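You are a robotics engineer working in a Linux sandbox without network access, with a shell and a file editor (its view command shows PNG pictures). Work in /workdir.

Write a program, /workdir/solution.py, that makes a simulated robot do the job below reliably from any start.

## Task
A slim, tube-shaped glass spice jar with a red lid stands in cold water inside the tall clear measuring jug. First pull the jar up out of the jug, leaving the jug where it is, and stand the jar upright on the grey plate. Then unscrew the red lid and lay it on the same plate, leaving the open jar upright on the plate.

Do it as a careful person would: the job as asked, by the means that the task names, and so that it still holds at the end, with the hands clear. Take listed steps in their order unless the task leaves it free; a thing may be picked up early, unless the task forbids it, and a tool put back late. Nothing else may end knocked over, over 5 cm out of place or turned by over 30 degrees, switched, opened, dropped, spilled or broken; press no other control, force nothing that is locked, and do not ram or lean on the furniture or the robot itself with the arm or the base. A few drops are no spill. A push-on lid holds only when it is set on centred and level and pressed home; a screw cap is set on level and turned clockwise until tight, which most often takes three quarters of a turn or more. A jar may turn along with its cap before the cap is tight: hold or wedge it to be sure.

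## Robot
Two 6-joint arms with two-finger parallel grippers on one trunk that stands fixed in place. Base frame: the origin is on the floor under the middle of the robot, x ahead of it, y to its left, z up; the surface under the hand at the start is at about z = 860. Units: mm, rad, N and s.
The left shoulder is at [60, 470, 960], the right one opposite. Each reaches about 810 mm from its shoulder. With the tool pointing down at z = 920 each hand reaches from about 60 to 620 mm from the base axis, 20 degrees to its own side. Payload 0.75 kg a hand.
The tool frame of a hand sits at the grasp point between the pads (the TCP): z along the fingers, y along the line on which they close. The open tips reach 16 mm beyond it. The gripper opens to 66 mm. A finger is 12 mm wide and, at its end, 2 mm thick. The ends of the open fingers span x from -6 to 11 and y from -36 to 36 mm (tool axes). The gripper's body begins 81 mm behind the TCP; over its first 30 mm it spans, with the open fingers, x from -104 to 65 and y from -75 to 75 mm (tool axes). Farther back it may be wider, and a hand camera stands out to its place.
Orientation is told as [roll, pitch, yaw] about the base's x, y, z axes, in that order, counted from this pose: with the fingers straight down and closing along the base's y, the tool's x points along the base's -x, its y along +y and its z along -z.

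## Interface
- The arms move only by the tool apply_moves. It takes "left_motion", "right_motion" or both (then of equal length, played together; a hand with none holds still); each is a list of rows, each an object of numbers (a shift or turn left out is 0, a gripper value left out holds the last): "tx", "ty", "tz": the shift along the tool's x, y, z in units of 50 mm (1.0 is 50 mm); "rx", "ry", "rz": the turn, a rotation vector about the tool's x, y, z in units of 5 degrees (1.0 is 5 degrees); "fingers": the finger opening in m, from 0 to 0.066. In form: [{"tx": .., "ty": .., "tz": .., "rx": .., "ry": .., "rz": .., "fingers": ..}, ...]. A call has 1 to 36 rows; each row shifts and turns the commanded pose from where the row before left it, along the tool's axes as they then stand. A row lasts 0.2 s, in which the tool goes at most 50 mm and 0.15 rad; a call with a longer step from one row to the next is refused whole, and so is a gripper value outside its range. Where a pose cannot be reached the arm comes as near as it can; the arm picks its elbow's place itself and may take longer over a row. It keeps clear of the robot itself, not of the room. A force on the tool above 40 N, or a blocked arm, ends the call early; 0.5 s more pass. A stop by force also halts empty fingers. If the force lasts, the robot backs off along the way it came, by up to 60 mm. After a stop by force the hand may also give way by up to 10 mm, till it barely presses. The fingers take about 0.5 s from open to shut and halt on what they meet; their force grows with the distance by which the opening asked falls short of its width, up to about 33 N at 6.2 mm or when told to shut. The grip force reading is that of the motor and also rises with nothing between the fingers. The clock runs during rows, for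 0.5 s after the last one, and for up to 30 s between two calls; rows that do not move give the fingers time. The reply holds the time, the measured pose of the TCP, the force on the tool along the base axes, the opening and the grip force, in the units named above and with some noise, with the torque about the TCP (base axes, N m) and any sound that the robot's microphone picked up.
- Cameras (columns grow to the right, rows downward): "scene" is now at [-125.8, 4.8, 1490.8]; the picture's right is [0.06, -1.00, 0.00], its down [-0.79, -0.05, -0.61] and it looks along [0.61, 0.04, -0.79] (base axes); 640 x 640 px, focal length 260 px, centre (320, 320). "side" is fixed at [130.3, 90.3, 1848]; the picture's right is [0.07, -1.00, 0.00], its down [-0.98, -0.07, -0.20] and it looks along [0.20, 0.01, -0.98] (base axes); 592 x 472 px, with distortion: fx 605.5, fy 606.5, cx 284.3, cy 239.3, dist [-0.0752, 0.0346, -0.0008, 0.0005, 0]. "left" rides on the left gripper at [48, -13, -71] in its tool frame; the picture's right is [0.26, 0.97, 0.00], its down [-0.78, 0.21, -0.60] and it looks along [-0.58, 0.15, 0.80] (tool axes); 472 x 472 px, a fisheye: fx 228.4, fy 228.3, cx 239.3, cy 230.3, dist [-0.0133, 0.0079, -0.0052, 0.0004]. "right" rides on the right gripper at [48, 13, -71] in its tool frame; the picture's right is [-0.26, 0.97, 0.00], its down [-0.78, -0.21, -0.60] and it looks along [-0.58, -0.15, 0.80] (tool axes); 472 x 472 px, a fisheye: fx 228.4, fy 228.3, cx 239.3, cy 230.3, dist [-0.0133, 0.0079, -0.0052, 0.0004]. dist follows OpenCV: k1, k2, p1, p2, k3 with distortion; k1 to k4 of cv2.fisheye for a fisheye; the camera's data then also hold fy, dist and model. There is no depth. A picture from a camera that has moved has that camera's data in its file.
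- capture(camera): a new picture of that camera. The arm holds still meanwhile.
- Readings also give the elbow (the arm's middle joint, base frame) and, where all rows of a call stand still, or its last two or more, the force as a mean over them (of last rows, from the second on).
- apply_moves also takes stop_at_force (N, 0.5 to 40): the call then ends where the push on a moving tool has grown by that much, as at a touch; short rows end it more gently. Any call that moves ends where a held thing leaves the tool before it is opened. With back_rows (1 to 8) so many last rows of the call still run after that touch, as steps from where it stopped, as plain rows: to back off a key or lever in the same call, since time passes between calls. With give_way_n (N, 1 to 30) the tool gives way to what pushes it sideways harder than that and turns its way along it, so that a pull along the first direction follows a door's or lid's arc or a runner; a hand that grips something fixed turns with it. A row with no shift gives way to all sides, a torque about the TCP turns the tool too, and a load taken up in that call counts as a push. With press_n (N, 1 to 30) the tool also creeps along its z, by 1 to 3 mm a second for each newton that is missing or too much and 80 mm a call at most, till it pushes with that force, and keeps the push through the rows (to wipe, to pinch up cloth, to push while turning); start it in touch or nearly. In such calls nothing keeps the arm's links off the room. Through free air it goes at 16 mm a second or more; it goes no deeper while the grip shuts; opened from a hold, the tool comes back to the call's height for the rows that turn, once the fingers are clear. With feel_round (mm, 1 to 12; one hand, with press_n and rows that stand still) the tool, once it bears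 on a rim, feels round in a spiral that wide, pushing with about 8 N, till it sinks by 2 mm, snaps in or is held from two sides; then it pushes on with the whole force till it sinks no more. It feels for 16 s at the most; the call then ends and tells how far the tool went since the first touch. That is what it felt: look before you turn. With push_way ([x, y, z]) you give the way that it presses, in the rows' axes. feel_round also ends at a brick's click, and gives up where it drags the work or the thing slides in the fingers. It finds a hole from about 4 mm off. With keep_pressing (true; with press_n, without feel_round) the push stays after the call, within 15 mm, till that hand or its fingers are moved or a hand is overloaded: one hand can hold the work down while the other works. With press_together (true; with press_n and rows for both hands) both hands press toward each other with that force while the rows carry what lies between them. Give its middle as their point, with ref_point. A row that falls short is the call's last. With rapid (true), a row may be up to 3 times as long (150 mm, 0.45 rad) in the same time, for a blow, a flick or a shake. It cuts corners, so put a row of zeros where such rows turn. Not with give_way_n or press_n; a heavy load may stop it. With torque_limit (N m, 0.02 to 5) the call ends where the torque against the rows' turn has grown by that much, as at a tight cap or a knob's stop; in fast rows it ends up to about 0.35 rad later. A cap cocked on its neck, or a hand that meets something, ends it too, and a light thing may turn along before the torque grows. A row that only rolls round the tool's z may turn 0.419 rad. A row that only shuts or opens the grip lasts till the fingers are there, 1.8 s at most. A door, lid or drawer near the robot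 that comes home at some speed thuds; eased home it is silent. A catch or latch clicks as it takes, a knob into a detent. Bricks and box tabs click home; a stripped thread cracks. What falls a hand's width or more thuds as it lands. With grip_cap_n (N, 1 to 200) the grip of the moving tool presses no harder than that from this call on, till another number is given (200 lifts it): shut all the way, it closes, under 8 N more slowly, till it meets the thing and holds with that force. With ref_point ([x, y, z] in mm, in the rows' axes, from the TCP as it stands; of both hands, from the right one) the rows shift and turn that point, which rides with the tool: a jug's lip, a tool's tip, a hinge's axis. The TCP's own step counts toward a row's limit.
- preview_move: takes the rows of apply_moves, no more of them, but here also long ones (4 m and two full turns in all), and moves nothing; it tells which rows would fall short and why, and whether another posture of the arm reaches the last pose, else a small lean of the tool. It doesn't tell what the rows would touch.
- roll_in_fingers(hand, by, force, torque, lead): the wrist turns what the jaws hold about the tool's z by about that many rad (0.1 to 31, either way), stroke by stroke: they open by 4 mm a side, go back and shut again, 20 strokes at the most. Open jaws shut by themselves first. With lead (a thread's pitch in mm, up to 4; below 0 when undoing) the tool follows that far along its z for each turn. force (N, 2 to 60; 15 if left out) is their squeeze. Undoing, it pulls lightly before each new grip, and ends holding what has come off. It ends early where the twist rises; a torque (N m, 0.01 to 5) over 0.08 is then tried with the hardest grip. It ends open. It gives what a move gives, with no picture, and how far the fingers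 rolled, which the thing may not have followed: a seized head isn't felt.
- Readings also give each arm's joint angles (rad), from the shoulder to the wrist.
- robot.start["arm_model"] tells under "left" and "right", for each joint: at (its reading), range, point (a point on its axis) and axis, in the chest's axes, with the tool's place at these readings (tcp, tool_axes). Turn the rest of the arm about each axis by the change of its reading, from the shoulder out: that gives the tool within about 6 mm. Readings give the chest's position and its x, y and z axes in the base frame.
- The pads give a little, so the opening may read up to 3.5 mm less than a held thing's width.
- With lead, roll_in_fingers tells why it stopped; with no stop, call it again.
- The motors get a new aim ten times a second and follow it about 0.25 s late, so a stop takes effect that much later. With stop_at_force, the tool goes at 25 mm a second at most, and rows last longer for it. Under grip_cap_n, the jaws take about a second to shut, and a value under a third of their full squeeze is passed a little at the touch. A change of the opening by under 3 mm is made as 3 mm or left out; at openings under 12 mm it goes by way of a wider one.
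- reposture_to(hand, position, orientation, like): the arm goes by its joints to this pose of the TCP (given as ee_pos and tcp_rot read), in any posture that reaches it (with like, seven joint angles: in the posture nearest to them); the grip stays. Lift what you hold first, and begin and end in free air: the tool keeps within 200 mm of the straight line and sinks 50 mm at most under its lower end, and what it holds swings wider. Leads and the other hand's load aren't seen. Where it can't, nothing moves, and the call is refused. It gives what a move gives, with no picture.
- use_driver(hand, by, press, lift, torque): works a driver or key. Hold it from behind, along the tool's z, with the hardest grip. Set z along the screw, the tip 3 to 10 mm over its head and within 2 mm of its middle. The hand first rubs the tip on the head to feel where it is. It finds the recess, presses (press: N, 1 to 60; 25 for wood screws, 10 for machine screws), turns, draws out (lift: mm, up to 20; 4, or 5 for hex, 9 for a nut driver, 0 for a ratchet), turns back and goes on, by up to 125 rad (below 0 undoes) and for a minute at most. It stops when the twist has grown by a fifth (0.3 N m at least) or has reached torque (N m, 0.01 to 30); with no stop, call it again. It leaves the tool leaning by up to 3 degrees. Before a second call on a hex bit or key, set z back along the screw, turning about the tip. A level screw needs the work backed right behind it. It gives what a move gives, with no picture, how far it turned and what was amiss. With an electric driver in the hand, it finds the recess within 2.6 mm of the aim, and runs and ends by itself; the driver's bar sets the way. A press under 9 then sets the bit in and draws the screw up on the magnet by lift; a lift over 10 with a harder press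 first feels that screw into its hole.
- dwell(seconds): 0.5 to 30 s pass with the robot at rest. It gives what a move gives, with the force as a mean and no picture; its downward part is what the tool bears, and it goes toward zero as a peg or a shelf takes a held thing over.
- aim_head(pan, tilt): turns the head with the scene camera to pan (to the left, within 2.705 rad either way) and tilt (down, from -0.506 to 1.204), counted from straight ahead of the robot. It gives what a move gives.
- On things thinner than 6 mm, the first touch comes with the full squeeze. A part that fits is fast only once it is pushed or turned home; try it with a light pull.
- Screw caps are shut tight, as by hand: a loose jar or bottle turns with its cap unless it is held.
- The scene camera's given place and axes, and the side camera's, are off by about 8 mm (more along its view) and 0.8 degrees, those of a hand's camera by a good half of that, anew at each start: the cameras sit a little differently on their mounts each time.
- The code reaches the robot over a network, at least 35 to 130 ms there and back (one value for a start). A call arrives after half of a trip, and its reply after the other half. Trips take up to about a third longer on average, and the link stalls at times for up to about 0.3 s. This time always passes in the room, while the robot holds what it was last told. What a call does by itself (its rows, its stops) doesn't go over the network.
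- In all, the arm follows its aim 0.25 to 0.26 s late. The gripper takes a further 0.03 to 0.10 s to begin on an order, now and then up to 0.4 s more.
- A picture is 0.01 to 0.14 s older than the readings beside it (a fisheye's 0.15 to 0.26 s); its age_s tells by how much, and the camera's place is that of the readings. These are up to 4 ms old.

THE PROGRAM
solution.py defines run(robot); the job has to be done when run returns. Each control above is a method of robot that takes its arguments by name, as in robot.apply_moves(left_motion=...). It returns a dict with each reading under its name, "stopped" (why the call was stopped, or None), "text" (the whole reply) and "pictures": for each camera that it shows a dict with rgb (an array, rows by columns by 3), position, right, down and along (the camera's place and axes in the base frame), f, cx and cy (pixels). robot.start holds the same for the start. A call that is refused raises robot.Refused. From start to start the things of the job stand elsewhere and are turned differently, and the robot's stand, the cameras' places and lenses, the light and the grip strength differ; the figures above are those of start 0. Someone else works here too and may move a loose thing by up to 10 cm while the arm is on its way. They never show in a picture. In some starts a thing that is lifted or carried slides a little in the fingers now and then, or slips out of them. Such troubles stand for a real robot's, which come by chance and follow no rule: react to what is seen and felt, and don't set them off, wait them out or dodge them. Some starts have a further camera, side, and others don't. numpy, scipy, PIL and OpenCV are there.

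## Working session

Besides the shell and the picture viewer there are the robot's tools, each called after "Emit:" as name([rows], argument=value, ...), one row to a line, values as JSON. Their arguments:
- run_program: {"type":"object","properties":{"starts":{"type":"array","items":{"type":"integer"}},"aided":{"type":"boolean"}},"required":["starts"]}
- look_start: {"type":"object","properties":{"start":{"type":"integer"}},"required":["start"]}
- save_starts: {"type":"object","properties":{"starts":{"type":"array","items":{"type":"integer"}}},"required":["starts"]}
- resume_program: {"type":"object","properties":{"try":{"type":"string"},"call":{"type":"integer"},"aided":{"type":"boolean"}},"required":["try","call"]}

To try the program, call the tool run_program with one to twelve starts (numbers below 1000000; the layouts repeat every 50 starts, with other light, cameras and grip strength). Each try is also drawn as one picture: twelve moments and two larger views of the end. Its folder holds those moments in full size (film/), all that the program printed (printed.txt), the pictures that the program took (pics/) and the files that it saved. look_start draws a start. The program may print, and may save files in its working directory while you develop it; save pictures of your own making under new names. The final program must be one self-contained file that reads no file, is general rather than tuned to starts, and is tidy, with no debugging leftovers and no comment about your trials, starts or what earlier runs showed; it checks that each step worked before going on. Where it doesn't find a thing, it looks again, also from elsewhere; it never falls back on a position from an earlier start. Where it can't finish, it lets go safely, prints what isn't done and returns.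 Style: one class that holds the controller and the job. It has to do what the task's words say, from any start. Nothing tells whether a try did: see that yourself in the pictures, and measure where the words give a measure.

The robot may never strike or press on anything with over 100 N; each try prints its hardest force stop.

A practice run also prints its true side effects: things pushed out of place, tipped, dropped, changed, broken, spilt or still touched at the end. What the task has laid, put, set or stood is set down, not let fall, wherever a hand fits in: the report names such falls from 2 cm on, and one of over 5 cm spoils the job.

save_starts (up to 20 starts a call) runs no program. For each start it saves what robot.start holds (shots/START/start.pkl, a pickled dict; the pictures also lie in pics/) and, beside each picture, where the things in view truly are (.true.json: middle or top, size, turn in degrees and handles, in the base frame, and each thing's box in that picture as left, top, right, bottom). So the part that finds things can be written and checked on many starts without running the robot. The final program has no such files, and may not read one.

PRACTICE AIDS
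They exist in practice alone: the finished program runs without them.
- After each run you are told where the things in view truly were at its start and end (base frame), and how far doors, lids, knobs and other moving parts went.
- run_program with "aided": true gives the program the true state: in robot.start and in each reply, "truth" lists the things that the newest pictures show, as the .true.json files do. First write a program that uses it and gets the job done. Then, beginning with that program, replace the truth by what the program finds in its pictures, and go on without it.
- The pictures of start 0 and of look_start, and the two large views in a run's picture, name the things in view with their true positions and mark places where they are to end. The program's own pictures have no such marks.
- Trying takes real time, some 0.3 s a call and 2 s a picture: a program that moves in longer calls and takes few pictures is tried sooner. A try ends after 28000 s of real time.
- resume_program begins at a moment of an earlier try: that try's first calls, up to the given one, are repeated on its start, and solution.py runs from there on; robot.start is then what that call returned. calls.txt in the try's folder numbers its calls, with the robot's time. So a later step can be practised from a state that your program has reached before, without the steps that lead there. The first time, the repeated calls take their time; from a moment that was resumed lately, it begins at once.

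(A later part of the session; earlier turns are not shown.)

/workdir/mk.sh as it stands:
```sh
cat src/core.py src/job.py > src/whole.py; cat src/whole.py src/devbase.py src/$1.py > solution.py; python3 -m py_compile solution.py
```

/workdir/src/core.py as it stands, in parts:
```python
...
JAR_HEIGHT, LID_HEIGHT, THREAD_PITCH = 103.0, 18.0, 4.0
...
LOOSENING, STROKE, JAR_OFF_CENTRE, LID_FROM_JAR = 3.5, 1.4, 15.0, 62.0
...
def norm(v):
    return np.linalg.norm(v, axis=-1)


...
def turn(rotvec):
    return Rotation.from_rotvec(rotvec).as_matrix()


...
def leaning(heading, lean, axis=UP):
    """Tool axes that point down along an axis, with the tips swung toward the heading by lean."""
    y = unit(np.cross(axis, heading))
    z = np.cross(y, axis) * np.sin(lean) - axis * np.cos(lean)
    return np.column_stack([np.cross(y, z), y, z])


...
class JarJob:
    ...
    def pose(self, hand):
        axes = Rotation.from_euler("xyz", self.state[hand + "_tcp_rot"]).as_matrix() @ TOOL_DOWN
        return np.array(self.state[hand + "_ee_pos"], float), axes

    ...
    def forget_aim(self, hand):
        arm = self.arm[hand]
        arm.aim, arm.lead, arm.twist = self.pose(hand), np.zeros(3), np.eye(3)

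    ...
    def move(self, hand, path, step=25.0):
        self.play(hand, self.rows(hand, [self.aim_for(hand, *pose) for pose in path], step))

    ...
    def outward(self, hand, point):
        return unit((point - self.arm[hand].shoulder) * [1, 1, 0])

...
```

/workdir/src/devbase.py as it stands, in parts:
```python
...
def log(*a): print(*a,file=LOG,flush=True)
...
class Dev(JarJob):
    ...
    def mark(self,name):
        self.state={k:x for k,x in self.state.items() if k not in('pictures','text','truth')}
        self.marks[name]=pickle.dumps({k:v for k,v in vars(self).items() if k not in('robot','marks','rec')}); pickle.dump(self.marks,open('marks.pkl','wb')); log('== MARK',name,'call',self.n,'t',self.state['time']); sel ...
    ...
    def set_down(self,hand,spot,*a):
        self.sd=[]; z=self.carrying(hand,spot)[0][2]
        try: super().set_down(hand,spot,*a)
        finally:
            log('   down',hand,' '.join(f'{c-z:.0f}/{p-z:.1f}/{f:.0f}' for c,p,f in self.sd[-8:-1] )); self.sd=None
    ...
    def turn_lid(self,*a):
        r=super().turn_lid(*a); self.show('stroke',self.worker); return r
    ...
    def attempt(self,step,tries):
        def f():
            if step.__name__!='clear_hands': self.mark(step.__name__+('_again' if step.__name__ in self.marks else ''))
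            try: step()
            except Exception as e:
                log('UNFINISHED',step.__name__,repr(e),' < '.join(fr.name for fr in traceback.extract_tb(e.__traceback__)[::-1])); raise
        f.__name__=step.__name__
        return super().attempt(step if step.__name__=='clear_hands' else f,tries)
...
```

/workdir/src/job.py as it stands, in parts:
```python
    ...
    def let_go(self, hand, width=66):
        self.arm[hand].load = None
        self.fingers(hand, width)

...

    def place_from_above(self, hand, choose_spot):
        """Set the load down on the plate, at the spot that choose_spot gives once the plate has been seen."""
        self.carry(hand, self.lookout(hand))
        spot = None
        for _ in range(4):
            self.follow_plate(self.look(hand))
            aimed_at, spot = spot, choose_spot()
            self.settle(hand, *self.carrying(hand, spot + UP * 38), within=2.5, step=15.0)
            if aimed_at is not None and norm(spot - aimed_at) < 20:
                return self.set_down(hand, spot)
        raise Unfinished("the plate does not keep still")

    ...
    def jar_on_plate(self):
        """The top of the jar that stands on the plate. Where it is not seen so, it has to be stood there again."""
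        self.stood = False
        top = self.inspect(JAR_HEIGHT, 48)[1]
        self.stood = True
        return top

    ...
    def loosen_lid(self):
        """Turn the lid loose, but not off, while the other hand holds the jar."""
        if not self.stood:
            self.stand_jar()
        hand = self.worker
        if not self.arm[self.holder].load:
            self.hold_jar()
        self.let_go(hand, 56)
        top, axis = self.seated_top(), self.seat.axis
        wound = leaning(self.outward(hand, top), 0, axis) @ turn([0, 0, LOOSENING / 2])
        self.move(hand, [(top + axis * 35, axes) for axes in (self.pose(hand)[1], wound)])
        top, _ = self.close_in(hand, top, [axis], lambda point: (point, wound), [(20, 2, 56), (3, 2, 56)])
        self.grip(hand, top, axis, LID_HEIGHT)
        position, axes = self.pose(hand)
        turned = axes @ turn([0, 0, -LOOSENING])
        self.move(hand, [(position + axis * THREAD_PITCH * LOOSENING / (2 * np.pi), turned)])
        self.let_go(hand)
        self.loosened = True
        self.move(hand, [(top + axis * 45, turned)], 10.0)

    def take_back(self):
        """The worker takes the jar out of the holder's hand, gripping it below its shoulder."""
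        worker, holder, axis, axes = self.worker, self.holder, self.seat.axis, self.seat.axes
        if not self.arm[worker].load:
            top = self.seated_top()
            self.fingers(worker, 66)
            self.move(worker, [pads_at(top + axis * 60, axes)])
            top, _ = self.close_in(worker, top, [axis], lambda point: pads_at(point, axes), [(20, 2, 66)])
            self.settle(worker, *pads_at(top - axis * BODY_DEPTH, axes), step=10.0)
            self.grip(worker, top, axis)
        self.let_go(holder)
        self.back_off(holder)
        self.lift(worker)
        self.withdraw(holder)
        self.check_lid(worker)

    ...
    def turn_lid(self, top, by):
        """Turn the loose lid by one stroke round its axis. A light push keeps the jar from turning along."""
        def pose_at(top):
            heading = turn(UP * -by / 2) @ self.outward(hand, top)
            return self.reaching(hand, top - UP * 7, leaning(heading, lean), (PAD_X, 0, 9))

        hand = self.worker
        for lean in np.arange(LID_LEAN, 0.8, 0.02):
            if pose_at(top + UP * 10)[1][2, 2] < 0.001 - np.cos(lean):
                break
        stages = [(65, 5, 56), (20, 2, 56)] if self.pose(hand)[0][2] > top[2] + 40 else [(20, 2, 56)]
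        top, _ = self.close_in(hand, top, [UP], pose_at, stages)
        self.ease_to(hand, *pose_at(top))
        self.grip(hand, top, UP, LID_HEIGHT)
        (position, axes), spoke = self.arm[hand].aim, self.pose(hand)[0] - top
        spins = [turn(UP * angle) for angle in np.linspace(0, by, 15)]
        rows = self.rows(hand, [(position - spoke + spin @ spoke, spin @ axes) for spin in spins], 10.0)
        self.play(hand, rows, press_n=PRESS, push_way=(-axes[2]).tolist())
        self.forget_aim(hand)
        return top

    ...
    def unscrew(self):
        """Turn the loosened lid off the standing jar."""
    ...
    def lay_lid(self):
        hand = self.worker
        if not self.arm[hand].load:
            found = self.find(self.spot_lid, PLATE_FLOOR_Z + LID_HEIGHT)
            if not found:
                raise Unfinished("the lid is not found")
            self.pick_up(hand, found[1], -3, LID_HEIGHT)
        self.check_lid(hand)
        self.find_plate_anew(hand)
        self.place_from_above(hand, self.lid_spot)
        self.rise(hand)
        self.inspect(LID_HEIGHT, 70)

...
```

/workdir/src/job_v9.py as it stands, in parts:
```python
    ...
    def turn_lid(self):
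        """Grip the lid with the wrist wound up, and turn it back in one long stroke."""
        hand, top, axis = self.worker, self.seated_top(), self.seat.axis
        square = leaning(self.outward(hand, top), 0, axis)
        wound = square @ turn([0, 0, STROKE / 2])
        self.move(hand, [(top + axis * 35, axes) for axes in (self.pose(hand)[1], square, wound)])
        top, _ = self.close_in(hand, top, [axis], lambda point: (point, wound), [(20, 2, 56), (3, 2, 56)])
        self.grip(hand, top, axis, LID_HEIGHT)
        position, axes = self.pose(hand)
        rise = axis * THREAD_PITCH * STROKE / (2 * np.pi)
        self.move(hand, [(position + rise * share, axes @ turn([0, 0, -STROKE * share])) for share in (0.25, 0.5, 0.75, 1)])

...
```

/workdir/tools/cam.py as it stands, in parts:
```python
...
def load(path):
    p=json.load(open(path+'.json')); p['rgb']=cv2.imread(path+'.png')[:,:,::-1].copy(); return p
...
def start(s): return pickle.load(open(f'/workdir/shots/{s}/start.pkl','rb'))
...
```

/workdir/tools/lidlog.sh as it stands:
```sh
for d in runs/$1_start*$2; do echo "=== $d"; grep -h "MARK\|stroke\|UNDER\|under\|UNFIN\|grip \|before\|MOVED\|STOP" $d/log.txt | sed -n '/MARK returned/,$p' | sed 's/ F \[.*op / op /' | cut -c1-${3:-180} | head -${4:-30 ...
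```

```bash
cd /workdir && python3 - <<'E'
j=open('src/job.py').read()
old=j[j.index("        turned = axes @ turn([0, 0, -LOOSENING])"):j.index("    def take_back(self):")]
new='''        path = [(position + axis * THREAD_PITCH * angle / (2 * np.pi), axes @ turn([0, 0, -angle]))
                for angle in np.linspace(0, LOOSENING, 4)]
        self.move(hand, path)
        self.let_go(hand)
        self.loosened = True
        self.move(hand, [(top + axis * 45, axes) for _, axes in path[:1:-1]], 10.0)

'''
j=j.replace(old,new)
j=j.replace('''        wound = leaning(self.outward(hand, top), 0, axis) @ turn([0, 0, LOOSENING / 2])
        self.move(hand, [(top + axis * 35, axes) for axes in (self.pose(hand)[1], wound)])''','''        square = leaning(self.outward(hand, top), 0, axis)
        wound = square @ turn([0, 0, LOOSENING / 2])
        self.move(hand, [(top + axis * 35, axes) for axes in (self.pose(hand)[1], square, wound)])''')
open('src/job.py','w').write(j)
E
sh mk.sh full
```

```text
(no output)
```

Emit:
run_program(starts=[100021,100017,100002,100026], aided=true)

```text
start 100021: the program ran to its end; ended at 433 s after 271 calls; force stops 0; side effects: none; picture: runs/047_start100021/film.png
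truly, at the start (base frame, mm): saffron jar middle [390.0, 82.0, 914.0], turned -90.0 degrees; side plate middle [328.0, -228.0, 870.0], turned 75.0 degrees; lid middle [390.0, 82.0, 958.0], turned -90.0 degrees; measuring jug middle [405.0, 82.0, 932.0], turned 0.0 degrees; utensil drawer middle [463.0, 110.0, 742.0], slid to 0.0 (shut 0.0, open 340.0); dish of chopped pistachios middle [600.0, 250.0, 875.0], turned -90.0 degrees; pinch bowl middle [663.0, 39.0, 881.0], turned -90.0 degrees; pestle middle [580.0, 382.0, 879.0], turned -82.0 degrees
truly, at the end (base frame, mm): saffron jar middle [336.0, -219.0, 916.0], turned 89.0 degrees; side plate middle [328.0, -233.0, 870.0], turned 84.0 degrees; lid middle [290.0, -270.0, 875.0], turned 103.0 degrees; measuring jug middle [405.0, 82.0, 932.0], turned 0.0 degrees; pestle middle [580.0, 382.0, 879.0], turned -82.0 degrees; dish of chopped pistachios middle [600.0, 250.0, 875.0], turned -90.0 degrees
truly, parts that move: utensil drawer slides from 0 (shut) to 340 (open) mm: 0 at the start, 0 to 0 on the way, 0 at the end; linen drawer slides from 0 (shut) to 340 (open) mm: 0 at the start, 0 to 0 on the way, 0 at the end
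Trouble in stand_jar: stopped in row 12 (left hand): the held thing left the tool; the commanded pose is now the measured one
Trouble in stand_jar: stopped in row 9 (left hand): the held thing left the tool; the commanded pose is now the measured one
Done: the open jar and its lid are on the plate.

start 100017: the program ran to its end; ended at 576 s after 347 calls; force stops 0; side effects: none; picture: runs/047_start100017/film.png
truly, at the start (base frame, mm): saffron jar middle [490.0, 250.0, 914.0], turned -90.0 degrees; side plate middle [457.0, -13.0, 870.0], turned -44.0 degrees; lid middle [490.0, 250.0, 958.0], turned -90.0 degrees; measuring jug middle [505.0, 250.0, 932.0], turned 0.0 degrees; dish of chopped pistachios middle [700.0, 300.0, 875.0], turned -90.0 degrees; pestle middle [680.0, 550.0, 879.0], turned -82.0 degrees
truly, at the end (base frame, mm): saffron jar middle [474.0, 12.0, 916.0], turned -53.0 degrees; side plate middle [457.0, -13.0, 870.0], turned -44.0 degrees; measuring jug middle [505.0, 250.0, 932.0], turned 0.0 degrees; lid middle [474.0, 12.0, 964.0], turned 130.0 degrees
truly, parts that move: utensil drawer slides from 0 (shut) to 340 (open) mm: 0 at the start, 0 to 0 on the way, 0 at the end
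Trouble in unscrew: right hand out of reach, approached as far as the arm can
Trouble in unscrew: right hand out of reach, approached as far as the arm can
Trouble in unscrew: right hand out of reach, approached as far as the arm can
Trouble in unscrew: right hand out of reach, approached as far as the arm can
Trouble in unscrew: right hand out of reach, approached as far as the arm can
Trouble in unscrew: right hand out of reach, approached as far as the arm can
Not done: unscrew the lid; lay the lid on the plate; leave the open jar upright on the plate.

start 100002: the program ran to its end; ended at 791 s after 451 calls; force stops 0; side effects: none; picture: runs/047_start100002/film.png
truly, at the start (base frame, mm): saffron jar middle [490.0, 214.0, 914.0], turned -90.0 degrees; side plate middle [459.0, 11.0, 870.0], turned 11.0 degrees; lid middle [490.0, 214.0, 958.0], turned -90.0 degrees; measuring jug middle [505.0, 214.0, 932.0], turned 0.0 degrees; linen drawer middle [563.0, -570.0, 742.0], slid to 0.0 (shut 0.0, open 340.0); spatula middle [730.0, -435.0, 864.0], turned -8.0 degrees; teaspoon middle [740.0, -495.0, 867.0], turned -5.0 degrees; nankhatai round middle [700.0, -755.0, 873.0], turned 10.0 degrees
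truly, at the end (base frame, mm): saffron jar middle [479.0, -7.0, 916.0], turned -73.0 degrees; side plate middle [459.0, 11.0, 870.0], turned 12.0 degrees; measuring jug middle [505.0, 214.0, 932.0], turned 0.0 degrees; lid middle [479.0, -6.0, 964.0], turned 148.0 degrees
truly, parts that move: linen drawer slides from 0 (shut) to 340 (open) mm: 0 at the start, 0 to 0 on the way, 0 at the end; utensil drawer slides from 0 (shut) to 340 (open) mm: 0 at the start, 0 to 0 on the way, 0 at the end
Trouble in loosen_lid: stopped in row 11 (left hand): the held thing left the tool; the commanded pose is now the measured one
Trouble in unscrew: left hand out of reach, approached as far as the arm can
Trouble in unscrew: left hand out of reach, approached as far as the arm can
Trouble in unscrew: left hand out of reach, approached as far as the arm can
Trouble in unscrew: left hand out of reach, approached as far as the arm can
Trouble in unscrew: left hand out of reach, approached as far as the arm can
Trouble in unscrew: left hand out of reach, approached as far as the arm can
Not done: unscrew the lid; lay the lid on the plate; leave the open jar upright on the plate.

start 100026: the program ran to its end; ended at 297 s after 193 calls; force stops 0; side effects: none; picture: runs/047_start100026/film.png
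truly, at the start (base frame, mm): saffron jar middle [390.0, 243.0, 914.0], turned -90.0 degrees; side plate middle [378.0, 46.0, 870.0], turned -16.0 degrees; lid middle [390.0, 243.0, 958.0], turned -90.0 degrees; measuring jug middle [405.0, 243.0, 932.0], turned 0.0 degrees; spatula middle [630.0, -385.0, 864.0], turned -8.0 degrees; linen drawer middle [463.0, -520.0, 742.0], slid to 0.0 (shut 0.0, open 340.0); teaspoon middle [640.0, -445.0, 867.0], turned -5.0 degrees; nankhatai round middle [600.0, -705.0, 873.0], turned 10.0 degrees; pestle middle [580.0, 543.0, 879.0], turned -82.0 degrees; dish of chopped pistachios middle [600.0, 300.0, 875.0], turned -90.0 degrees; nankhatai round middle [710.0, -705.0, 873.0], turned -172.0 degrees; nankhatai round middle [600.0, -815.0, 873.0], turned 160.0 degrees
truly, at the end (base frame, mm): saffron jar middle [388.0, 34.0, 916.0], turned -65.0 degrees; side plate middle [381.0, 49.0, 870.0], turned -21.0 degrees; measuring jug middle [405.0, 243.0, 932.0], turned 0.0 degrees; lid middle [349.0, 81.0, 875.0], turned -73.0 degrees; dish of chopped pistachios middle [600.0, 300.0, 875.0], turned -90.0 degrees; pestle middle [580.0, 543.0, 879.0], turned -82.0 degrees; spatula middle [630.0, -385.0, 864.0], turned -8.0 degrees
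truly, parts that move: linen drawer slides from 0 (shut) to 340 (open) mm: 0 at the start, 0 to 0 on the way, 0 at the end; utensil drawer slides from 0 (shut) to 340 (open) mm: 0 at the start, 0 to 0 on the way, 0 at the end
Done: the open jar and its lid are on the plate.
```

```bash
cd /workdir && sh tools/lidlog.sh 047
```

```text
=== runs/047_start100002
== MARK returned call 176 t 293.3
   grip left 313.8 [474.9  -3.9 965.1] z [  0.6 -36.6 -44.1] op 37.4 32.8 rel 198 lid [475  -5 963] t0 y19 | jar [475  -4 916] t0 y-179
   stroke left 317.4 [472.9  -7.6 968.3] z [ 37.9  -7.8 -42.3] op 37.4 33.5 rel 256 lid [477  -5 963] t0 y98 | jar [477  -5 916] t0 y-158
   before left 317.4 [472.9  -7.6 968.3] z [ 37.9  -7.8 -42.3] op 37.4 33.5 rel 256 lid [477  -5 963] t0 y98 | jar [477  -5 916] t0 y-158
UNFINISHED unscrew Unfinished('left hand out of reach, approached as far as the arm can') play < play < fingers < let_go < let_go < unscrew < f
== MARK unscrew_again call 195 t 331.3
   grip left 360.1 [478.3  -8.3 935.3] z [ 18.  -21.  -50.2] op 41.3 33.2 rel 255 lid [477  -4 964] t0 y98 | jar [477  -4 916] t0 y-157
   before left 401.8 [477.1  -8.8 943.3] z [ 18.7 -21.4 -49.8] op 41.0 32.6 rel 256 lid [475  -3 964] t1 y102 | jar [475  -4 916] t1 y-154
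   grip left 428.9 [476.5  -9.3 937.6] z [ 18.5 -21.1 -50. ] op 41.0 32.9 rel 256 lid [475  -4 964] t0 y102 | jar [475  -4 916] t0 y-154
   before left 462.9 [474.   -6.6 941.8] z [ 18.9 -21.8 -49.5] op 41.0 32.6 rel 256 lid [473  -2 964] t1 y102 | jar [472  -2 916] t1 y-154
== MARK returned call 277 t 470.5
   grip left 484.7 [472.1  -2.3 971.2] z [  0.3 -35.  -45.3] op 38.1 33.3 rel 256 lid [472  -2 964] t1 y102 | jar [472  -2 916] t1 y-154
   stroke left 488.4 [472.2  -6.8 974.1] z [ 35.8  -8.6 -43.9] op 38.1 33.4 rel 319 lid [475  -4 964] t3 y-178 | jar [475  -6 917] t2 y-137
   before left 488.4 [472.2  -6.8 974.1] z [ 35.8  -8.6 -43.9] op 38.1 33.4 rel 319 lid [475  -4 964] t3 y-178 | jar [475  -6 917] t2 y-137
UNFINISHED unscrew Unfinished('left hand out of reach, approached as far as the arm can') play < play < fingers < let_go < let_go < unscrew < f
== MARK unscrew_again call 293 t 501.8
   grip left 525.4 [476.5 -13.  943.1] z [ 18.7 -21.4 -49.8] op 41.9 33.3 rel 319 lid [474  -7 964] t0 y-178 | jar [474  -7 916] t0 y-137
   before left 559.2 [474.8  -4.1 943.3] z [ 18.9 -21.3 -49.7] op 41.9 33.4 rel 319 lid [472   2 964] t0 y-177 | jar [473   2 916] t0 y-136
== MARK returned call 333 t 566.4
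   grip left 578.7 [472.4   0.9 964.6] z [  0.5 -35.1 -45.3] op 38.1 33.2 rel 319 lid [473   1 964] t1 y-177 | jar [473   2 916] t0 y-136
   stroke left 582.4 [471.4  -2.6 967.1] z [ 36.1  -8.1 -43.8] op 38.1 33.5 rel 30 lid [474   0 964] t2 y-97 | jar [474   0 916] t0 y-127
   before left 582.4 [471.4  -2.6 967.1] z [ 36.1  -8.1 -43.8] op 38.1 33.5 rel 30 lid [474   0 964] t2 y-97 | jar [474   0 916] t0 y-127
UNFINISHED unscrew Unfinished('left hand out of reach, approached as far as the arm can') play < play < fingers < let_go < let_go < unscrew < f
== MARK unscrew_again call 349 t 596.2
== MARK returned call 352 t 601.9
   grip left 624.2 [473.9  -0.1 968.9] z [  0.3 -36.6 -44.1] op 38.1 33.2 rel 30 lid [474  -1 964] t0 y-97 | jar [474  -1 916] t0 y-127
   stroke left 627.8 [472.3  -5.8 971.7] z [ 37.9  -8.6 -42.1] op 38.1 32.7 rel 94 lid [477  -3 964] t2 y-17 | jar [476  -4 916] t1 y-111
   before left 627.8 [472.3  -5.8 971.7] z [ 37.9  -8.6 -42.1] op 38.1 32.7 rel 94 lid [477  -3 964] t2 y-17 | jar [476  -4 916] t1 y-111
UNFINISHED unscrew Unfinished('left hand out of reach, approached as far as the arm can') play < play < fingers < let_go < let_go < unscrew < f
== MARK unscrew_again call 371 t 641.5
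=== runs/047_start100017
== MARK returned call 154 t 240.3
   grip right 251.0 [466.2  -1.2 972.3] z [ 34.4   5.  -45.5] op 37.5 32.6 rel 200 lid [471  -2 963] t1 y6 | jar [471  -2 916] t1 y166
   stroke right 254.5 [474.1  -3.9 974.1] z [  2.   36.2 -44.4] op 37.5 32.8 rel 268 lid [473  -1 964] t1 y86 | jar [472  -1 916] t1 y178
   before right 254.5 [474.1  -3.9 974.1] z [  2.   36.2 -44.4] op 37.5 32.8 rel 268 lid [473  -1 964] t1 y86 | jar [472  -1 916] t1 y178
UNFINISHED unscrew Unfinished('right hand out of reach, approached as far as the arm can') play < play < fingers < let_go < let_go < unscrew < f
== MARK unscrew_again call 169 t 267.8
== MARK returned call 172 t 273.3
   grip right 292.8 [468.7  -2.2 972.4] z [ 34.5   5.2 -45.5] op 37.5 32.9 rel 267 lid [472  -3 964] t1 y86 | jar [472  -2 916] t1 y179
   stroke right 296.4 [475.4  -2.8 973.8] z [  3.8  36.4 -44.1] op 37.5 32.5 rel 335 lid [475  -1 964] t1 y166 | jar [475  -1 916] t0 y-169
   before right 296.4 [475.4  -2.8 973.8] z [  3.8  36.4 -44.1] op 37.5 32.5 rel 335 lid [475  -1 964] t1 y166 | jar [475  -1 916] t0 y-169
UNFINISHED unscrew Unfinished('right hand out of reach, approached as far as the arm can') play < play < fingers < let_go < let_go < unscrew < f
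== MARK unscrew_again call 190 t 309.8
== MARK returned call 193 t 315.3
   grip right 332.9 [470.3   0.6 973.3] z [ 35.8   5.2 -44.4] op 38.0 32.5 rel 334 lid [475   0 964] t0 y166 | jar [475  -1 916] t0 y-168
   stroke right 336.4 [474.    0.4 975.4] z [  3.5  38.1 -42.7] op 38.0 33.1 rel 18 lid [473   5 964] t3 y-113 | jar [475   6 917] t2 y-131
   before right 336.4 [474.    0.4 975.4] z [  3.5  38.1 -42.7] op 38.0 33.1 rel 18 lid [473   5 964] t3 y-113 | jar [475   6 917] t2 y-131
UNFINISHED unscrew Unfinished('right hand out of reach, approached as far as the arm can') play < play < fingers < let_go < let_go < unscrew < f
== MARK unscrew_again call 211 t 349.4
== MARK returned call 214 t 354.9
   grip right 369.0 [472.3   8.3 972.2] z [ 38.2   5.7 -42.3] op 38.0 32.5 rel 19 lid [476   7 964] t0 y-112 | jar [476   8 916] t0 y-131
   stroke right 372.6 [476.1   8.1 974.3] z [  3.4  40.  -40.8] op 38.0 33.0 rel 74 lid [475  11 964] t3 y-32 | jar [477  12 917] t2 y-106
   before right 372.6 [476.1   8.1 974.3] z [  3.4  40.  -40.8] op 38.0 33.0 rel 74 lid [475  11 964] t3 y-32 | jar [477  12 917] t2 y-106
UNFINISHED unscrew Unfinished('right hand out of reach, approached as far as the arm can') play < play < fingers < let_go < let_go < unscrew < f
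== MARK unscrew_again call 231 t 385.2
   grip right 403.5 [481.9  15.3 936. ] z [ 19.5  22.4 -49. ] op 42.1 33.2 rel 76 lid [480  13 964] t0 y-30 | jar [480  13 916] t0 y-106
   before right 440.5 [475.3   7.2 936. ] z [ 19.9  22.8 -48.6] op 42.1 32.6 rel 77 lid [474   4 964] t0 y-30 | jar [474   5 916] t0 y-107
== MARK returned call 271 t 448.4
   grip right 464.2 [470.3   5.5 973.6] z [ 36.6   5.7 -43.8] op 38.0 33.4 rel 77 lid [474   4 964] t0 y-30 | jar [474   5 916] t0 y-107
   stroke right 467.8 [474.8   4.5 975.4] z [  3.1  38.3 -42.5] op 38.0 33.1 rel 136 lid [474   7 964] t2 y50 | jar [475   8 917] t2 y-86
   before right 467.8 [474.8   4.5 975.4] z [  3.1  38.3 -42.5] op 38.0 33.1 rel 136 lid [474   7 964] t2 y50 | jar [475   8 917] t2 y-86
=== runs/047_start100021
== MARK returned call 208 t 337.9
   grip right 348.6 [ 344.9 -214.2  973.5] z [ 16.7   0.3 -54.8] op 37.4 32.7 rel 192 lid [ 344 -220  963] t1 y-104 | jar [ 344 -219  916] t1 y64
   stroke right 352.2 [ 345.  -212.9  973.1] z [  4.1  17.9 -54.3] op 37.4 33.1 rel 260 lid [ 345 -217  964] t2 y-24 | jar [ 343 -216  917] t2 y76
   before right 352.2 [ 345.  -212.9  973.1] z [  4.1  17.9 -54.3] op 37.4 33.1 rel 260 lid [ 345 -217  964] t2 y-24 | jar [ 343 -216  917] t2 y76
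   grip right 363.7 [ 340.6 -211.6  972.6] z [ 16.4   0.3 -54.9] op 37.4 33.1 rel 261 lid [ 341 -217  964] t1 y-23 | jar [ 341 -217  916] t1 y76
   stroke right 367.3 [ 342.8 -212.1  972.5] z [  2.   18.  -54.4] op 37.4 33.1 rel 340 lid [ 342 -215  965] t4 y57 | jar [ 342 -215  916] t1 y77
   before right 367.3 [ 342.8 -212.1  972.5] z [  2.   18.  -54.4] op 37.4 33.1 rel 340 lid [ 342 -215  965] t4 y57 | jar [ 342 -215  916] t1 y77
   grip right 378.7 [ 339.7 -212.1  971.6] z [ 16.7   0.3 -54.8] op 37.6 32.7 rel 338 lid [ 341 -218  964] t1 y56 | jar [ 341 -216  916] t1 y78
   stroke right 382.3 [ 344.8 -211.6  971.3] z [  1.8  19.  -54. ] op 37.6 32.5 rel 57 lid [ 344 -214  965] t5 y136 | jar [ 343 -214  917] t2 y79
   under right 382.3 [ 344.8 -211.6  971.3] z [  1.8  19.  -54. ] op 37.6 32.5 rel 58 lid [ 344 -214  965] t5 y137 | jar [ 343 -214  917] t2 y79
     UNDER std 0.152
   under right 391.8 [ 298.1 -250.8 1027.7] z [ -1.3  17.3 -54.6] op 37.6 32.5 rel 56 lid [ 298 -254 1021] t8 y137 | jar [ 339 -215  916] t0 y81
     UNDER std 0.055 ncc 0.13
== MARK lay_lid call 240 t 391.8
   before right 418.8 [ 287.2 -255.9  884.9] z [ 12.5  11.3 -54.8] op 37.6 33.0 rel 16 lid [ 288 -260  877] t3 y97 | jar [ 339 -215  916] t0 y81
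   MOVED side plate [328.0, -227.0, 870.0] [329.0, -232.0, 870.0] 83.0
== MARK leave_open_jar call 267 t 426.0
== MARK end call 271 t 433.3
=== runs/047_start100026
== MARK returned call 131 t 197.7
   grip left 208.4 [386.5  39.8 968.2] z [ -0.8 -16.8 -54.8] op 37.6 33.0 rel 195 lid [386  40 963] t0 y91 | jar [386  40 916] t0 y-104
   stroke left 212.0 [391.1  40.7 971.5] z [ 18.7  -5.7 -53.8] op 37.6 32.7 rel 254 lid [388  40 964] t2 y170 | jar [388  39 916] t2 y-84
   before left 212.0 [391.1  40.7 971.5] z [ 18.7  -5.7 -53.8] op 37.6 32.7 rel 254 lid [388  40 964] t2 y170 | jar [388  39 916] t2 y-84
   grip left 223.8 [389.1  36.6 968.3] z [ -1.  -16.9 -54.7] op 37.6 33.3 rel 255 lid [388  36 963] t0 y171 | jar [388  36 916] t0 y-84
   stroke left 227.5 [389.8  34.3 971.6] z [ 18.1  -3.2 -54.3] op 37.6 33.1 rel 321 lid [387  34 964] t1 y-110 | jar [387  34 916] t1 y-71
   before left 227.5 [389.8  34.3 971.6] z [ 18.1  -3.2 -54.3] op 37.6 33.1 rel 321 lid [387  34 964] t1 y-110 | jar [387  34 916] t1 y-71
   grip left 242.6 [387.   33.5 967.5] z [ -1.  -16.9 -54.7] op 37.8 33.2 rel 321 lid [386  34 964] t1 y-110 | jar [387  34 916] t0 y-71
   stroke left 246.2 [389.9  30.2 970.1] z [ 18.6  -2.8 -54.1] op 37.8 33.0 rel 31 lid [387  30 964] t1 y-30 | jar [387  31 916] t1 y-61
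   under left 246.2 [389.9  30.2 970.1] z [ 18.6  -2.8 -54.1] op 37.8 33.0 rel 31 lid [387  30 964] t1 y-30 | jar [387  31 916] t1 y-61
     UNDER std 0.109
   under left 254.4 [353.1  79.1 999.1] z [ 15.7   1.2 -55.1] op 37.8 33.2 rel 31 lid [350  80 992] t6 y-30 | jar [386  31 916] t0 y-61
     UNDER std 0.010 ncc 0.06
== MARK lay_lid call 162 t 254.4
   before left 281.9 [346.7  76.2 882.3] z [ 10.1 -14.1 -54.6] op 37.6 32.4 rel 351 lid [345  76 877] t2 y-70 | jar [387  31 916] t0 y-61
   MOVED side plate [378.0, 45.0, 870.0] [382.0, 49.0, 870.0] -21.0
== MARK leave_open_jar call 189 t 289.3
== MARK end call 193 t 297.2
```

```bash
cd /workdir && grep -n "KEY" runs/047_start100017/log.txt | head -8 | cut -c1-400; sed -n '/MARK returned/,$p' runs/047_start100017/log.txt | head -22 | cut -c1-250; grep -n "press" runs/047_start100017/calls.txt | head -3 | cut -c1-300; sed -n 160,170p runs/047_start100017/calls.txt | cut -c1-300
```

```text
158:   KEY right hand out of reach, approached as far as the arm can row 1 (row 1: the arm can't take that pose from this posture; short by 0.0 mm and 0.052 rad)
178:   KEY right hand out of reach, approached as far as the arm can row 1 (row 1: the arm can't take that pose from this posture; short by 0.0 mm and 0.052 rad)
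198:   KEY right hand out of reach, approached as far as the arm can row 1 (row 1: the arm can't take that pose from this posture; short by 0.0 mm and 0.07 rad)
218:   KEY right hand out of reach, approached as far as the arm can row 1 (row 1: the arm can't take that pose from this posture; short by 0.0 mm and 0.07 rad)
267:   KEY right hand out of reach, approached as far as the arm can row 1 (row 1: the arm can't take that pose from this posture; short by 0.0 mm and 0.052 rad)
316:   KEY right hand out of reach, approached as far as the arm can row 1 (row 1: the arm can't take that pose from this posture; short by 0.0 mm and 0.07 rad)
== MARK returned call 154 t 240.3
   settle r [ 467.1    4.1 1037.2] [-1.2 -0.6 -1.4] lead [ 2.3 -2.5  3.5]
  look #31 right rel 200 lid [470  -1 963] t0 y6 | jar [470  -1 916] t0 y166
     red right [469.2  -0.3 969.1] [0. 0.] -> [469.8   0.7 970. ] [-0. -0.] 0.98
   settle r [467.2   0.3 992.3] [-0.5  1.  -0.2] lead [ 2.8 -3.5  3.8]
  look #32 right rel 200 lid [470  -1 963] t0 y6 | jar [470  -1 916] t0 y166
     red right [469.7  -0.2 969.9] [0. 0.] -> [468.4   0.6 971.3] [-0.  0.] 0.87
   ease r [465.8   0.2 973.7] [ 0.2 -1.3 -0.9] lead [ 2.8 -3.5  3.8]
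   grip right 251.0 [466.2  -1.2 972.3] z [ 34.4   5.  -45.5] F [0.4, 2.3, 5.9] T [-0.32, 0.3, -0.25] op 37.5 32.6 rel 200 lid [471  -2 963] t1 y6 | jar [471  -2 916] t1 y166
   stroke right 254.5 [474.1  -3.9 974.1] z [  2.   36.2 -44.4] F [-15.3, -14.7, 10.6] T [-0.15, -0.38, -0.26] op 37.5 32.8 rel 268 lid [473  -1 964] t1 y86 | jar [472  -1 916] t1 y178
   before right 254.5 [474.1  -3.9 974.1] z [  2.   36.2 -44.4] F [-15.3, -14.7, 10.6] T [-0.15, -0.38, -0.26] op 37.5 32.8 rel 268 lid [473  -1 964] t1 y86 | jar [472  -1 916] t1 y178
   KEY right hand out of reach, approached as far as the arm can row 1 (row 1: the arm can't take that pose from this posture; short by 0.0 mm and 0.052 rad)
UNFINISHED unscrew Unfinished('right hand out of reach, approached as far as the arm can') play < play < fingers < let_go < let_go < unscrew < f
   rise right 259.6 [474.1  -3.7 974.1] z [  1.9  36.2 -44.4] F [2.7, 1.9, 1.7] T [-0.16, 0.23, 0.17] op 55.5 0.2 rel 268 lid [472  -1 964] t0 y86 | jar [472  -1 916] t0 y178
== MARK unscrew_again call 169 t 267.8
   settle r [ 368.1 -110.2 1092.2] [ -6.1  -1.2 -26.3] [-1.   0.1  1.6] lead [ 7.1  1.1 24.7]
  look #33 right rel 268 lid [472  -1 964] t0 y86 | jar [472  -1 916] t0 y178
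     plate right [456.7  -6.8 866.5] [0.84, 0.06, 0.0, 0.07] true [457.0, -13.0, 870.0]
     red right [472.2   4.1 969.4] [0. 0.] -> [470.7   4.2 971.9] [-0.6 -0.7] 1.00
     red right [472.2   4.1 969.4] [0. 0.] -> [472.2   5.7 969.9] [-0. -0.] 0.97
== MARK returned call 172 t 273.3
   settle r [ 468.9    4.6 1036.9] [1.  1.3 3.8] lead [ 6.1 -0.2 21. ]
160 249.3 s apply_moves
161 251.0 s apply_moves
162 254.5 s apply_moves
163 256.3 s apply_moves
164 257.9 s dwell
165 258.6 s apply_moves
166 259.6 s apply_moves
167 262.7 s apply_moves
168 265.7 s apply_moves
169 267.8 s apply_moves
170 271.1 s apply_moves
```

```bash
cd /workdir && cat > src/exp19.py <<'E'
def resumed(robot,runno,mark):
    import glob
    p=[t for t in robot.start['truth'] if t['name']=='side plate'][0]['centre']; best=None
    for d in glob.glob(f'/workdir/runs/{runno}_start*'):
        m=pickle.load(open(d+'/marks.pkl','rb'))
        if mark in m:
            s=pickle.loads(m[mark]); e=abs(s['state']['time']-robot.start['time'])+norm(np.subtract(s['T']['side plate']['centre'],p))
            if best is None or e<best[0]: best=e,d.split('/')[-1]
    j=Dev(robot,(best[1],mark)); j.state.update(robot.start); log('resumed',best); return j
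def run(robot):
    j=resumed(robot,'047','unscrew')
    log(robot.start.get('arm_model',{}).get('right',{}).get('range'))
    call=j.call
    def c(control,**a):
        r=call(control,**a)
        if 'press_n' in a or any('out of reach' in k for k in r): log(r['text'])
        return r
    j.call=c; j.mark=lambda n:None
    try: j.unscrew()
    except Exception as e: log(repr(e))
E
sh mk.sh exp19; grep MARK runs/047_start100017/log.txt | head -4; python3 -c "
import pickle,glob
s=pickle.load(open(glob.glob('shots/1/start.pkl')[0],'rb')); print(s['arm_model']['right']['range'])"
```

```text
== MARK stand_jar call 6 t 12.2
== MARK loosen_lid call 73 t 102.3
== MARK unscrew call 113 t 176.7
== MARK returned call 154 t 240.3
[[-3.05433, 3.05433], [-1.81514, 1.22173], [0.0, 0.0], [0.03491, 3.10669], [-3.05433, 3.05433], [-1.8326, 2.19911], [-3.05433, 3.05433]]
```

Emit:
resume_program(try="047_start100017", call=113, aided=true)

```text
start 100017: the program ran to its end; ended at 262 s after 53 calls; force stops 0; side effects: none; picture: runs/048_start100017/film.png
truly, at the start (base frame, mm): saffron jar middle [490.0, 250.0, 914.0], turned -90.0 degrees; side plate middle [457.0, -13.0, 870.0], turned -44.0 degrees; lid middle [490.0, 250.0, 958.0], turned -90.0 degrees; measuring jug middle [505.0, 250.0, 932.0], turned 0.0 degrees; dish of chopped pistachios middle [700.0, 300.0, 875.0], turned -90.0 degrees; pestle middle [680.0, 550.0, 879.0], turned -82.0 degrees
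truly, at the end (base frame, mm): saffron jar middle [472.0, 2.0, 916.0], turned -178.0 degrees; side plate middle [457.0, -13.0, 870.0], turned -44.0 degrees; lid middle [472.0, 3.0, 964.0], turned 88.0 degrees; measuring jug middle [505.0, 250.0, 932.0], turned 0.0 degrees; utensil drawer middle [563.0, 160.0, 742.0], slid to 0.0 (shut 0.0, open 340.0); pinch bowl middle [763.0, 89.0, 881.0], turned -90.0 degrees; mixing bowl middle [800.0, -100.0, 919.0], turned -90.0 degrees; dish of chopped pistachios middle [700.0, 300.0, 875.0], turned -90.0 degrees; fluted ramekin middle [837.0, 120.0, 879.0], turned -90.0 degrees; place mat middle [860.0, -116.0, 861.0], its own corners [[620.0, 50.0, 862.0], [620.0, -283.0, 862.0], [1100.0, -283.0, 862.0], [1100.0, 50.0, 862.0]], 100% lying open
truly, parts that move: utensil drawer slides from 0 (shut) to 340 (open) mm: 0 at the start, 0 to 0 on the way, 0 at the end
```

```bash
cd /workdir && grep -v "red \|settle\|look #\|plate " runs/048_start100017/log.txt | tail -70 | grep -v "^left\|^chest\|^head" | cut -c1-400
```

```text
resumed (np.float64(0.0), '047_start100017')
[[-3.05433, 3.05433], [-1.81514, 1.22173], [0.0, 0.0], [0.03491, 3.10669], [-3.05433, 3.05433], [-1.8326, 2.19911], [-3.05433, 3.05433]]
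   grip right 189.8 [ 199.6  -57.7 1026.3] z [ -7.5  27.  -50. ] F [-4.0, -4.9, 1.1] T [0.34, -0.25, -0.14] op 42.1 33.1 rel 200 lid [ 201  -62 1046] t2 y63 | jar [200 -62 999] t2 y-137
   before left 189.8 [190.5 -65.3 982.9] z [ 13.  -55.8  -2.2] F [-1.3, 0.2, 0.1] T [-0.06, 0.02, 0.12] op 39.8 33.0 rel 200 lid [ 201  -62 1046] t2 y63 | jar [200 -62 999] t2 y-137
   let go left 191.0 [190.5 -65.3 982.9] z [ 13.1 -55.7  -2.2] F [0.5, 1.4, -1.5] T [-0.14, -0.01, 0.02] op 65.8 0.0 rel 200 lid [ 202  -62 1044] t2 y63 | jar [201 -63 997] t2 y-137
   before right 235.4 [474.    4.5 944.3] z [ 18.9  21.4 -49.7] F [-0.3, -2.1, 4.2] T [0.24, -0.18, 0.03] op 42.1 33.2 rel 200 lid [472   2 963] t0 y7 | jar [472   1 916] t0 y167
   let go right 236.9 [474.2   4.3 944.4] z [ 18.9  21.4 -49.7] F [3.1, 3.3, 0.4] T [-0.12, 0.23, 0.02] op 66.0 0.1 rel 200 lid [472   1 963] t0 y7 | jar [472   1 916] t0 y167
   down right 15/15.1/6 12/12.5/5 9/8.1/5 6/6.7/6 3/3.9/6 0/2.8/8 -3/2.8/12
   rise right 236.9 [474.2   4.3 944.4] z [ 18.9  21.4 -49.7] F [3.1, 3.3, 0.4] T [-0.12, 0.23, 0.02] op 66.0 0.1 rel 200 lid [472   1 963] t0 y7 | jar [472   1 916] t0 y167
   ease r [467.    2.2 972. ] [ 1.5 -1.6 -1.8] [ 1.  -1.  -2.1] lead [-0.1 -0.4  4.8]
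   grip right 256.8 [467.5   1.6 969.9] z [ 35.6   5.2 -44.6] F [-10.7, -17.8, 0.0] T [0.29, -0.31, 0.26] op 37.3 32.9 rel 200 lid [471   0 963] t1 y7 | jar [471   1 916] t1 y167
time: 260.5
right_ee_pos: [473.6, -0.4, 971.9]
right_tcp_rot: [-0.024, -0.712, 1.557]
right_contact_force: [-15.9, -14.7, 10.9]
right_ft_torque: [-0.17, -0.34, -0.27]
right_opening: 37.3
right_gripper_force: 32.9
right_joint angles: [0.695, 0.667, 0.0, 1.025, 0.602, 1.012, -1.065]
right_elbow: [237.9, -321.0, 1159.1]
right joints allow a turn about the tool's z of: [4.014, -1.92]
   stroke right 260.5 [473.6  -0.4 971.9] z [  1.9  37.4 -43.4] F [-15.9, -14.7, 10.9] T [-0.17, -0.34, -0.27] op 37.3 32.9 rel 266 lid [472   3 964] t0 y88 | jar [472   2 916] t0 y-178
   before right 260.5 [473.6  -0.4 971.9] z [  1.9  37.4 -43.4] F [-15.9, -14.7, 10.9] T [-0.17, -0.34, -0.27] op 37.3 32.9 rel 266 lid [472   3 964] t0 y88 | jar [472   2 916] t0 y-178
   KEY right hand out of reach, approached as far as the arm can row 1 (row 1: the arm can't take that pose from this posture; short by 0.0 mm and 0.052 rad)
time: 262.3
right_ee_pos: [473.7, -0.1, 972.3]
right_tcp_rot: [-0.023, -0.712, 1.561]
right_contact_force: [0.6, 1.3, 1.2]
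right_mean force: [1.8, 1.13, 0.48]
right_ft_torque: [0.0, 0.16, 0.03]
right_opening: 56.3
right_gripper_force: 0.0
right_joint angles: [0.695, 0.668, 0.0, 1.019, 0.602, 1.018, -1.066]
right_elbow: [239.0, -321.0, 1159.2]
right hand out of reach, approached as far as the arm can: row 1 (row 1: the arm can't take that pose from this posture; short by 0.0 mm and 0.052 rad)
right joints allow a turn about the tool's z of: [4.014, -1.92]
Unfinished('right hand out of reach, approached as far as the arm can')
```

```bash
cd /workdir && python3 - <<'E'
j=open('src/job.py').read()
j=j.replace('''push_way=(-axes[2]).tolist())
        self.forget_aim(hand)''','''push_way=(-axes[2]).tolist())
        self.call("apply_moves", **{hand + "_motion": [{}]})
        self.forget_aim(hand)''')
j=j.replace("def place_from_above(self, hand, choose_spot):","def place_from_above(self, hand, choose_spot, width=66):")
j=j.replace('''            if aimed_at is not None and norm(spot - aimed_at) < 20:
                return self.set_down(hand, spot)''','''            if aimed_at is not None and norm(spot - aimed_at) < 20:
                return self.set_down(hand, spot, width)''')
j=j.replace("self.place_from_above(hand, self.lid_spot)","self.place_from_above(hand, self.lid_spot, 50)")
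open('src/job.py','w').write(j)
E
python3 - <<'E'
s=open('/workdir/src/exp19.py').read()
a=s.index('def run(robot)')
open('/workdir/src/devbase.py','a').write(s[:a])
open('/workdir/src/exp19.py','w').write('''def run(robot):
    j=resumed(robot,'047','unscrew')
    for s in (j.unscrew,j.lay_lid,j.leave_open_jar):
        if not j.attempt(s,2): return
    j.mark('end')
''')
E
sh mk.sh exp19; grep "MARK unscrew " runs/047*/log.txt
```

```text
runs/047_start100002/log.txt:== MARK unscrew call 137 t 225.9
runs/047_start100017/log.txt:== MARK unscrew call 113 t 176.7
runs/047_start100021/log.txt:== MARK unscrew call 170 t 283.4
runs/047_start100026/log.txt:== MARK unscrew call 92 t 140.1
```

Emit:
resume_program(try="047_start100017", call=113, aided=true)

```text
start 100017: the program ran to its end; ended at 305 s after 77 calls; force stops 0; side effects: none; picture: runs/049_start100017/film.png
truly, at the start (base frame, mm): saffron jar middle [490.0, 250.0, 914.0], turned -90.0 degrees; side plate middle [457.0, -13.0, 870.0], turned -44.0 degrees; lid middle [490.0, 250.0, 958.0], turned -90.0 degrees; measuring jug middle [505.0, 250.0, 932.0], turned 0.0 degrees; dish of chopped pistachios middle [700.0, 300.0, 875.0], turned -90.0 degrees; pestle middle [680.0, 550.0, 879.0], turned -82.0 degrees
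truly, at the end (base frame, mm): saffron jar middle [475.0, 7.0, 916.0], turned -158.0 degrees; side plate middle [457.0, -13.0, 870.0], turned -44.0 degrees; measuring jug middle [505.0, 250.0, 932.0], turned 0.0 degrees; lid middle [474.0, 7.0, 964.0], turned 167.0 degrees
truly, parts that move: utensil drawer slides from 0 (shut) to 340 (open) mm: 0 at the start, 0 to 0 on the way, 0 at the end
Trouble in unscrew: right hand out of reach, approached as far as the arm can
Trouble in unscrew: right hand out of reach, approached as far as the arm can
```

```bash
cd /workdir && sh tools/lidlog.sh 049
```

```text
=== runs/049_start100017
== MARK returned call 155 t 244.2
   grip right 254.9 [467.5   1.2 973.5] z [ 34.6   5.2 -45.4] op 37.6 33.1 rel 200 lid [471   0 963] t1 y6 | jar [471   1 916] t1 y166
   stroke right 259.2 [473.9  -0.4 975.5] z [  1.9  36.7 -44. ] op 37.5 32.8 rel 267 lid [473   2 964] t1 y87 | jar [472   2 916] t1 y180
   before right 259.2 [473.9  -0.4 975.5] z [  1.9  36.7 -44. ] op 37.5 32.8 rel 267 lid [473   2 964] t1 y87 | jar [472   2 916] t1 y180
UNFINISHED unscrew Unfinished('right hand out of reach, approached as far as the arm can') play < play < fingers < let_go < let_go < unscrew < f
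== MARK unscrew_again call 171 t 272.6
== MARK returned call 174 t 278.1
   grip right 288.3 [469.    2.3 973.8] z [ 35.7   5.5 -44.5] op 37.7 32.9 rel 267 lid [472   1 964] t0 y87 | jar [473   1 916] t0 y180
   stroke right 292.6 [472.5   2.9 975.3] z [  3.5  37.6 -43.1] op 37.7 32.4 rel 325 lid [472   6 964] t2 y167 | jar [473   6 917] t2 y-158
   before right 292.6 [472.5   2.9 975.3] z [  3.5  37.6 -43.1] op 37.7 32.4 rel 325 lid [472   6 964] t2 y167 | jar [473   6 917] t2 y-158
UNFINISHED unscrew Unfinished('right hand out of reach, approached as far as the arm can') play < play < fingers < let_go < let_go < unscrew < f
```

```bash
cd /workdir && cat > src/exp20.py <<'E'
def run(robot):
    j=resumed(robot,'047','returned'); h=j.worker
    top=j.jar_on_plate()
    call=j.call
    def c(control,**a):
        if 'press_n' in a:
            log('PRE',robot.preview_move(**{h+'_motion':a[h+'_motion']})['text']); log(a)
        return call(control,**a)
    j.call=c
    top=j.turn_lid(top,STROKE)
    for rows in ([{}],[{'tz':-0.2}],[{'tz':-0.6}],[{'tz':0.4}],[{'rz':1}],[{'rz':-1}],[{'rx':1}],[{'rx':-1}],[{'ry':1}],[{'ry':-1}]):
        log(rows,robot.preview_move(**{h+'_motion':rows})['text'])
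E
sh mk.sh exp20
```

```text
(no output)
```

Emit:
resume_program(try="047_start100017", call=154, aided=true)

```text
start 100017: the program crashed; ended at 242 s after 1 calls; force stops 0; side effects: none; picture: runs/050_start100017/film.png
truly, at the start (base frame, mm): saffron jar middle [490.0, 250.0, 914.0], turned -90.0 degrees; side plate middle [457.0, -13.0, 870.0], turned -44.0 degrees; lid middle [490.0, 250.0, 958.0], turned -90.0 degrees; measuring jug middle [505.0, 250.0, 932.0], turned 0.0 degrees; dish of chopped pistachios middle [700.0, 300.0, 875.0], turned -90.0 degrees; pestle middle [680.0, 550.0, 879.0], turned -82.0 degrees
truly, at the end (base frame, mm): saffron jar middle [470.0, -1.0, 916.0], turned 166.0 degrees; side plate middle [457.0, -13.0, 870.0], turned -44.0 degrees; lid middle [470.0, -1.0, 963.0], turned 6.0 degrees; measuring jug middle [505.0, 250.0, 932.0], turned 0.0 degrees
truly, parts that move: utensil drawer slides from 0 (shut) to 340 (open) mm: 0 at the start, 0 to 0 on the way, 0 at the end
Traceback (most recent call last):
  File "solution.py", line 1275, in run
    top=j.jar_on_plate()
  File "solution.py", line 936, in jar_on_plate
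    top = self.inspect(JAR_HEIGHT, 48)[1]
          ~~~~~~~~~~~~^^^^^^^^^^^^^^^^
  File "solution.py", line 884, in inspect
    view = self.hover(self.worker, self.plate)
  File "solution.py", line 590, in hover
    self.settle(hand, *self.from_above(hand, self.drawn_in(hand, above, 470)), within=8, step=35.0)
    ~~~~~~~~~~~^^^^^^^^^^^^^^^^^^^^^^^^^^^^^^^^^^^^^^^^^^^^^^^^^^^^^^^^^^^^^^^^^^^^^^^^^^^^^^^^^^^^
  File "solution.py", line 1195, in settle
    try: super().settle(hand,position,*a,**k)
         ~~~~~~~~~~~~~~^^^^^^^^^^^^^^^^^^^^^^
  File "solution.py", line 234, in settle
    raise Unfinished(f"the {hand} arm is held up")
<run_path>.Unfinished: the left arm is held up
```

```bash
cd /workdir && grep -v "red \|settle\|look #\|plate " runs/050_start100017/log.txt | cut -c1-600
```

```text
   MOVED measuring jug [405.0, 243.0, 932.0] [505.0, 250.0, 932.0] 0.0
resumed (np.float64(141.30020283954798), '047_start100026')
```

```bash
cd /workdir && sed -i "s/resumed(robot,'047','returned')/resumed(robot,'047','unscrew')/; s/top=j.jar_on_plate()/top=j.return_jar()/" src/exp20.py && sh mk.sh exp20
```

```text
(no output)
```

Emit:
resume_program(try="047_start100017", call=113, aided=true)

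```text
start 100017: the program ran to its end; ended at 251 s after 59 calls; force stops 0; side effects: saffron jar/cap is still touched; picture: runs/051_start100017/film.png
truly, at the start (base frame, mm): saffron jar middle [490.0, 250.0, 914.0], turned -90.0 degrees; side plate middle [457.0, -13.0, 870.0], turned -44.0 degrees; lid middle [490.0, 250.0, 958.0], turned -90.0 degrees; measuring jug middle [505.0, 250.0, 932.0], turned 0.0 degrees; dish of chopped pistachios middle [700.0, 300.0, 875.0], turned -90.0 degrees; pestle middle [680.0, 550.0, 879.0], turned -82.0 degrees
truly, at the end (base frame, mm): saffron jar middle [473.0, 3.0, 916.0], turned -174.0 degrees; side plate middle [457.0, -13.0, 870.0], turned -44.0 degrees; lid middle [474.0, 3.0, 964.0], turned 87.0 degrees; measuring jug middle [505.0, 250.0, 932.0], turned 0.0 degrees; utensil drawer middle [563.0, 160.0, 742.0], slid to 0.0 (shut 0.0, open 340.0); pinch bowl middle [763.0, 89.0, 881.0], turned -90.0 degrees; mixing bowl middle [800.0, -100.0, 919.0], turned -90.0 degrees; dish of chopped pistachios middle [700.0, 300.0, 875.0], turned -90.0 degrees; fluted ramekin middle [837.0, 120.0, 879.0], turned -90.0 degrees; place mat middle [860.0, -116.0, 861.0], its own corners [[620.0, 50.0, 862.0], [620.0, -283.0, 862.0], [1100.0, -283.0, 862.0], [1100.0, 50.0, 862.0]], 100% lying open
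truly, parts that move: utensil drawer slides from 0 (shut) to 340 (open) mm: 0 at the start, 0 to 0 on the way, 0 at the end
```

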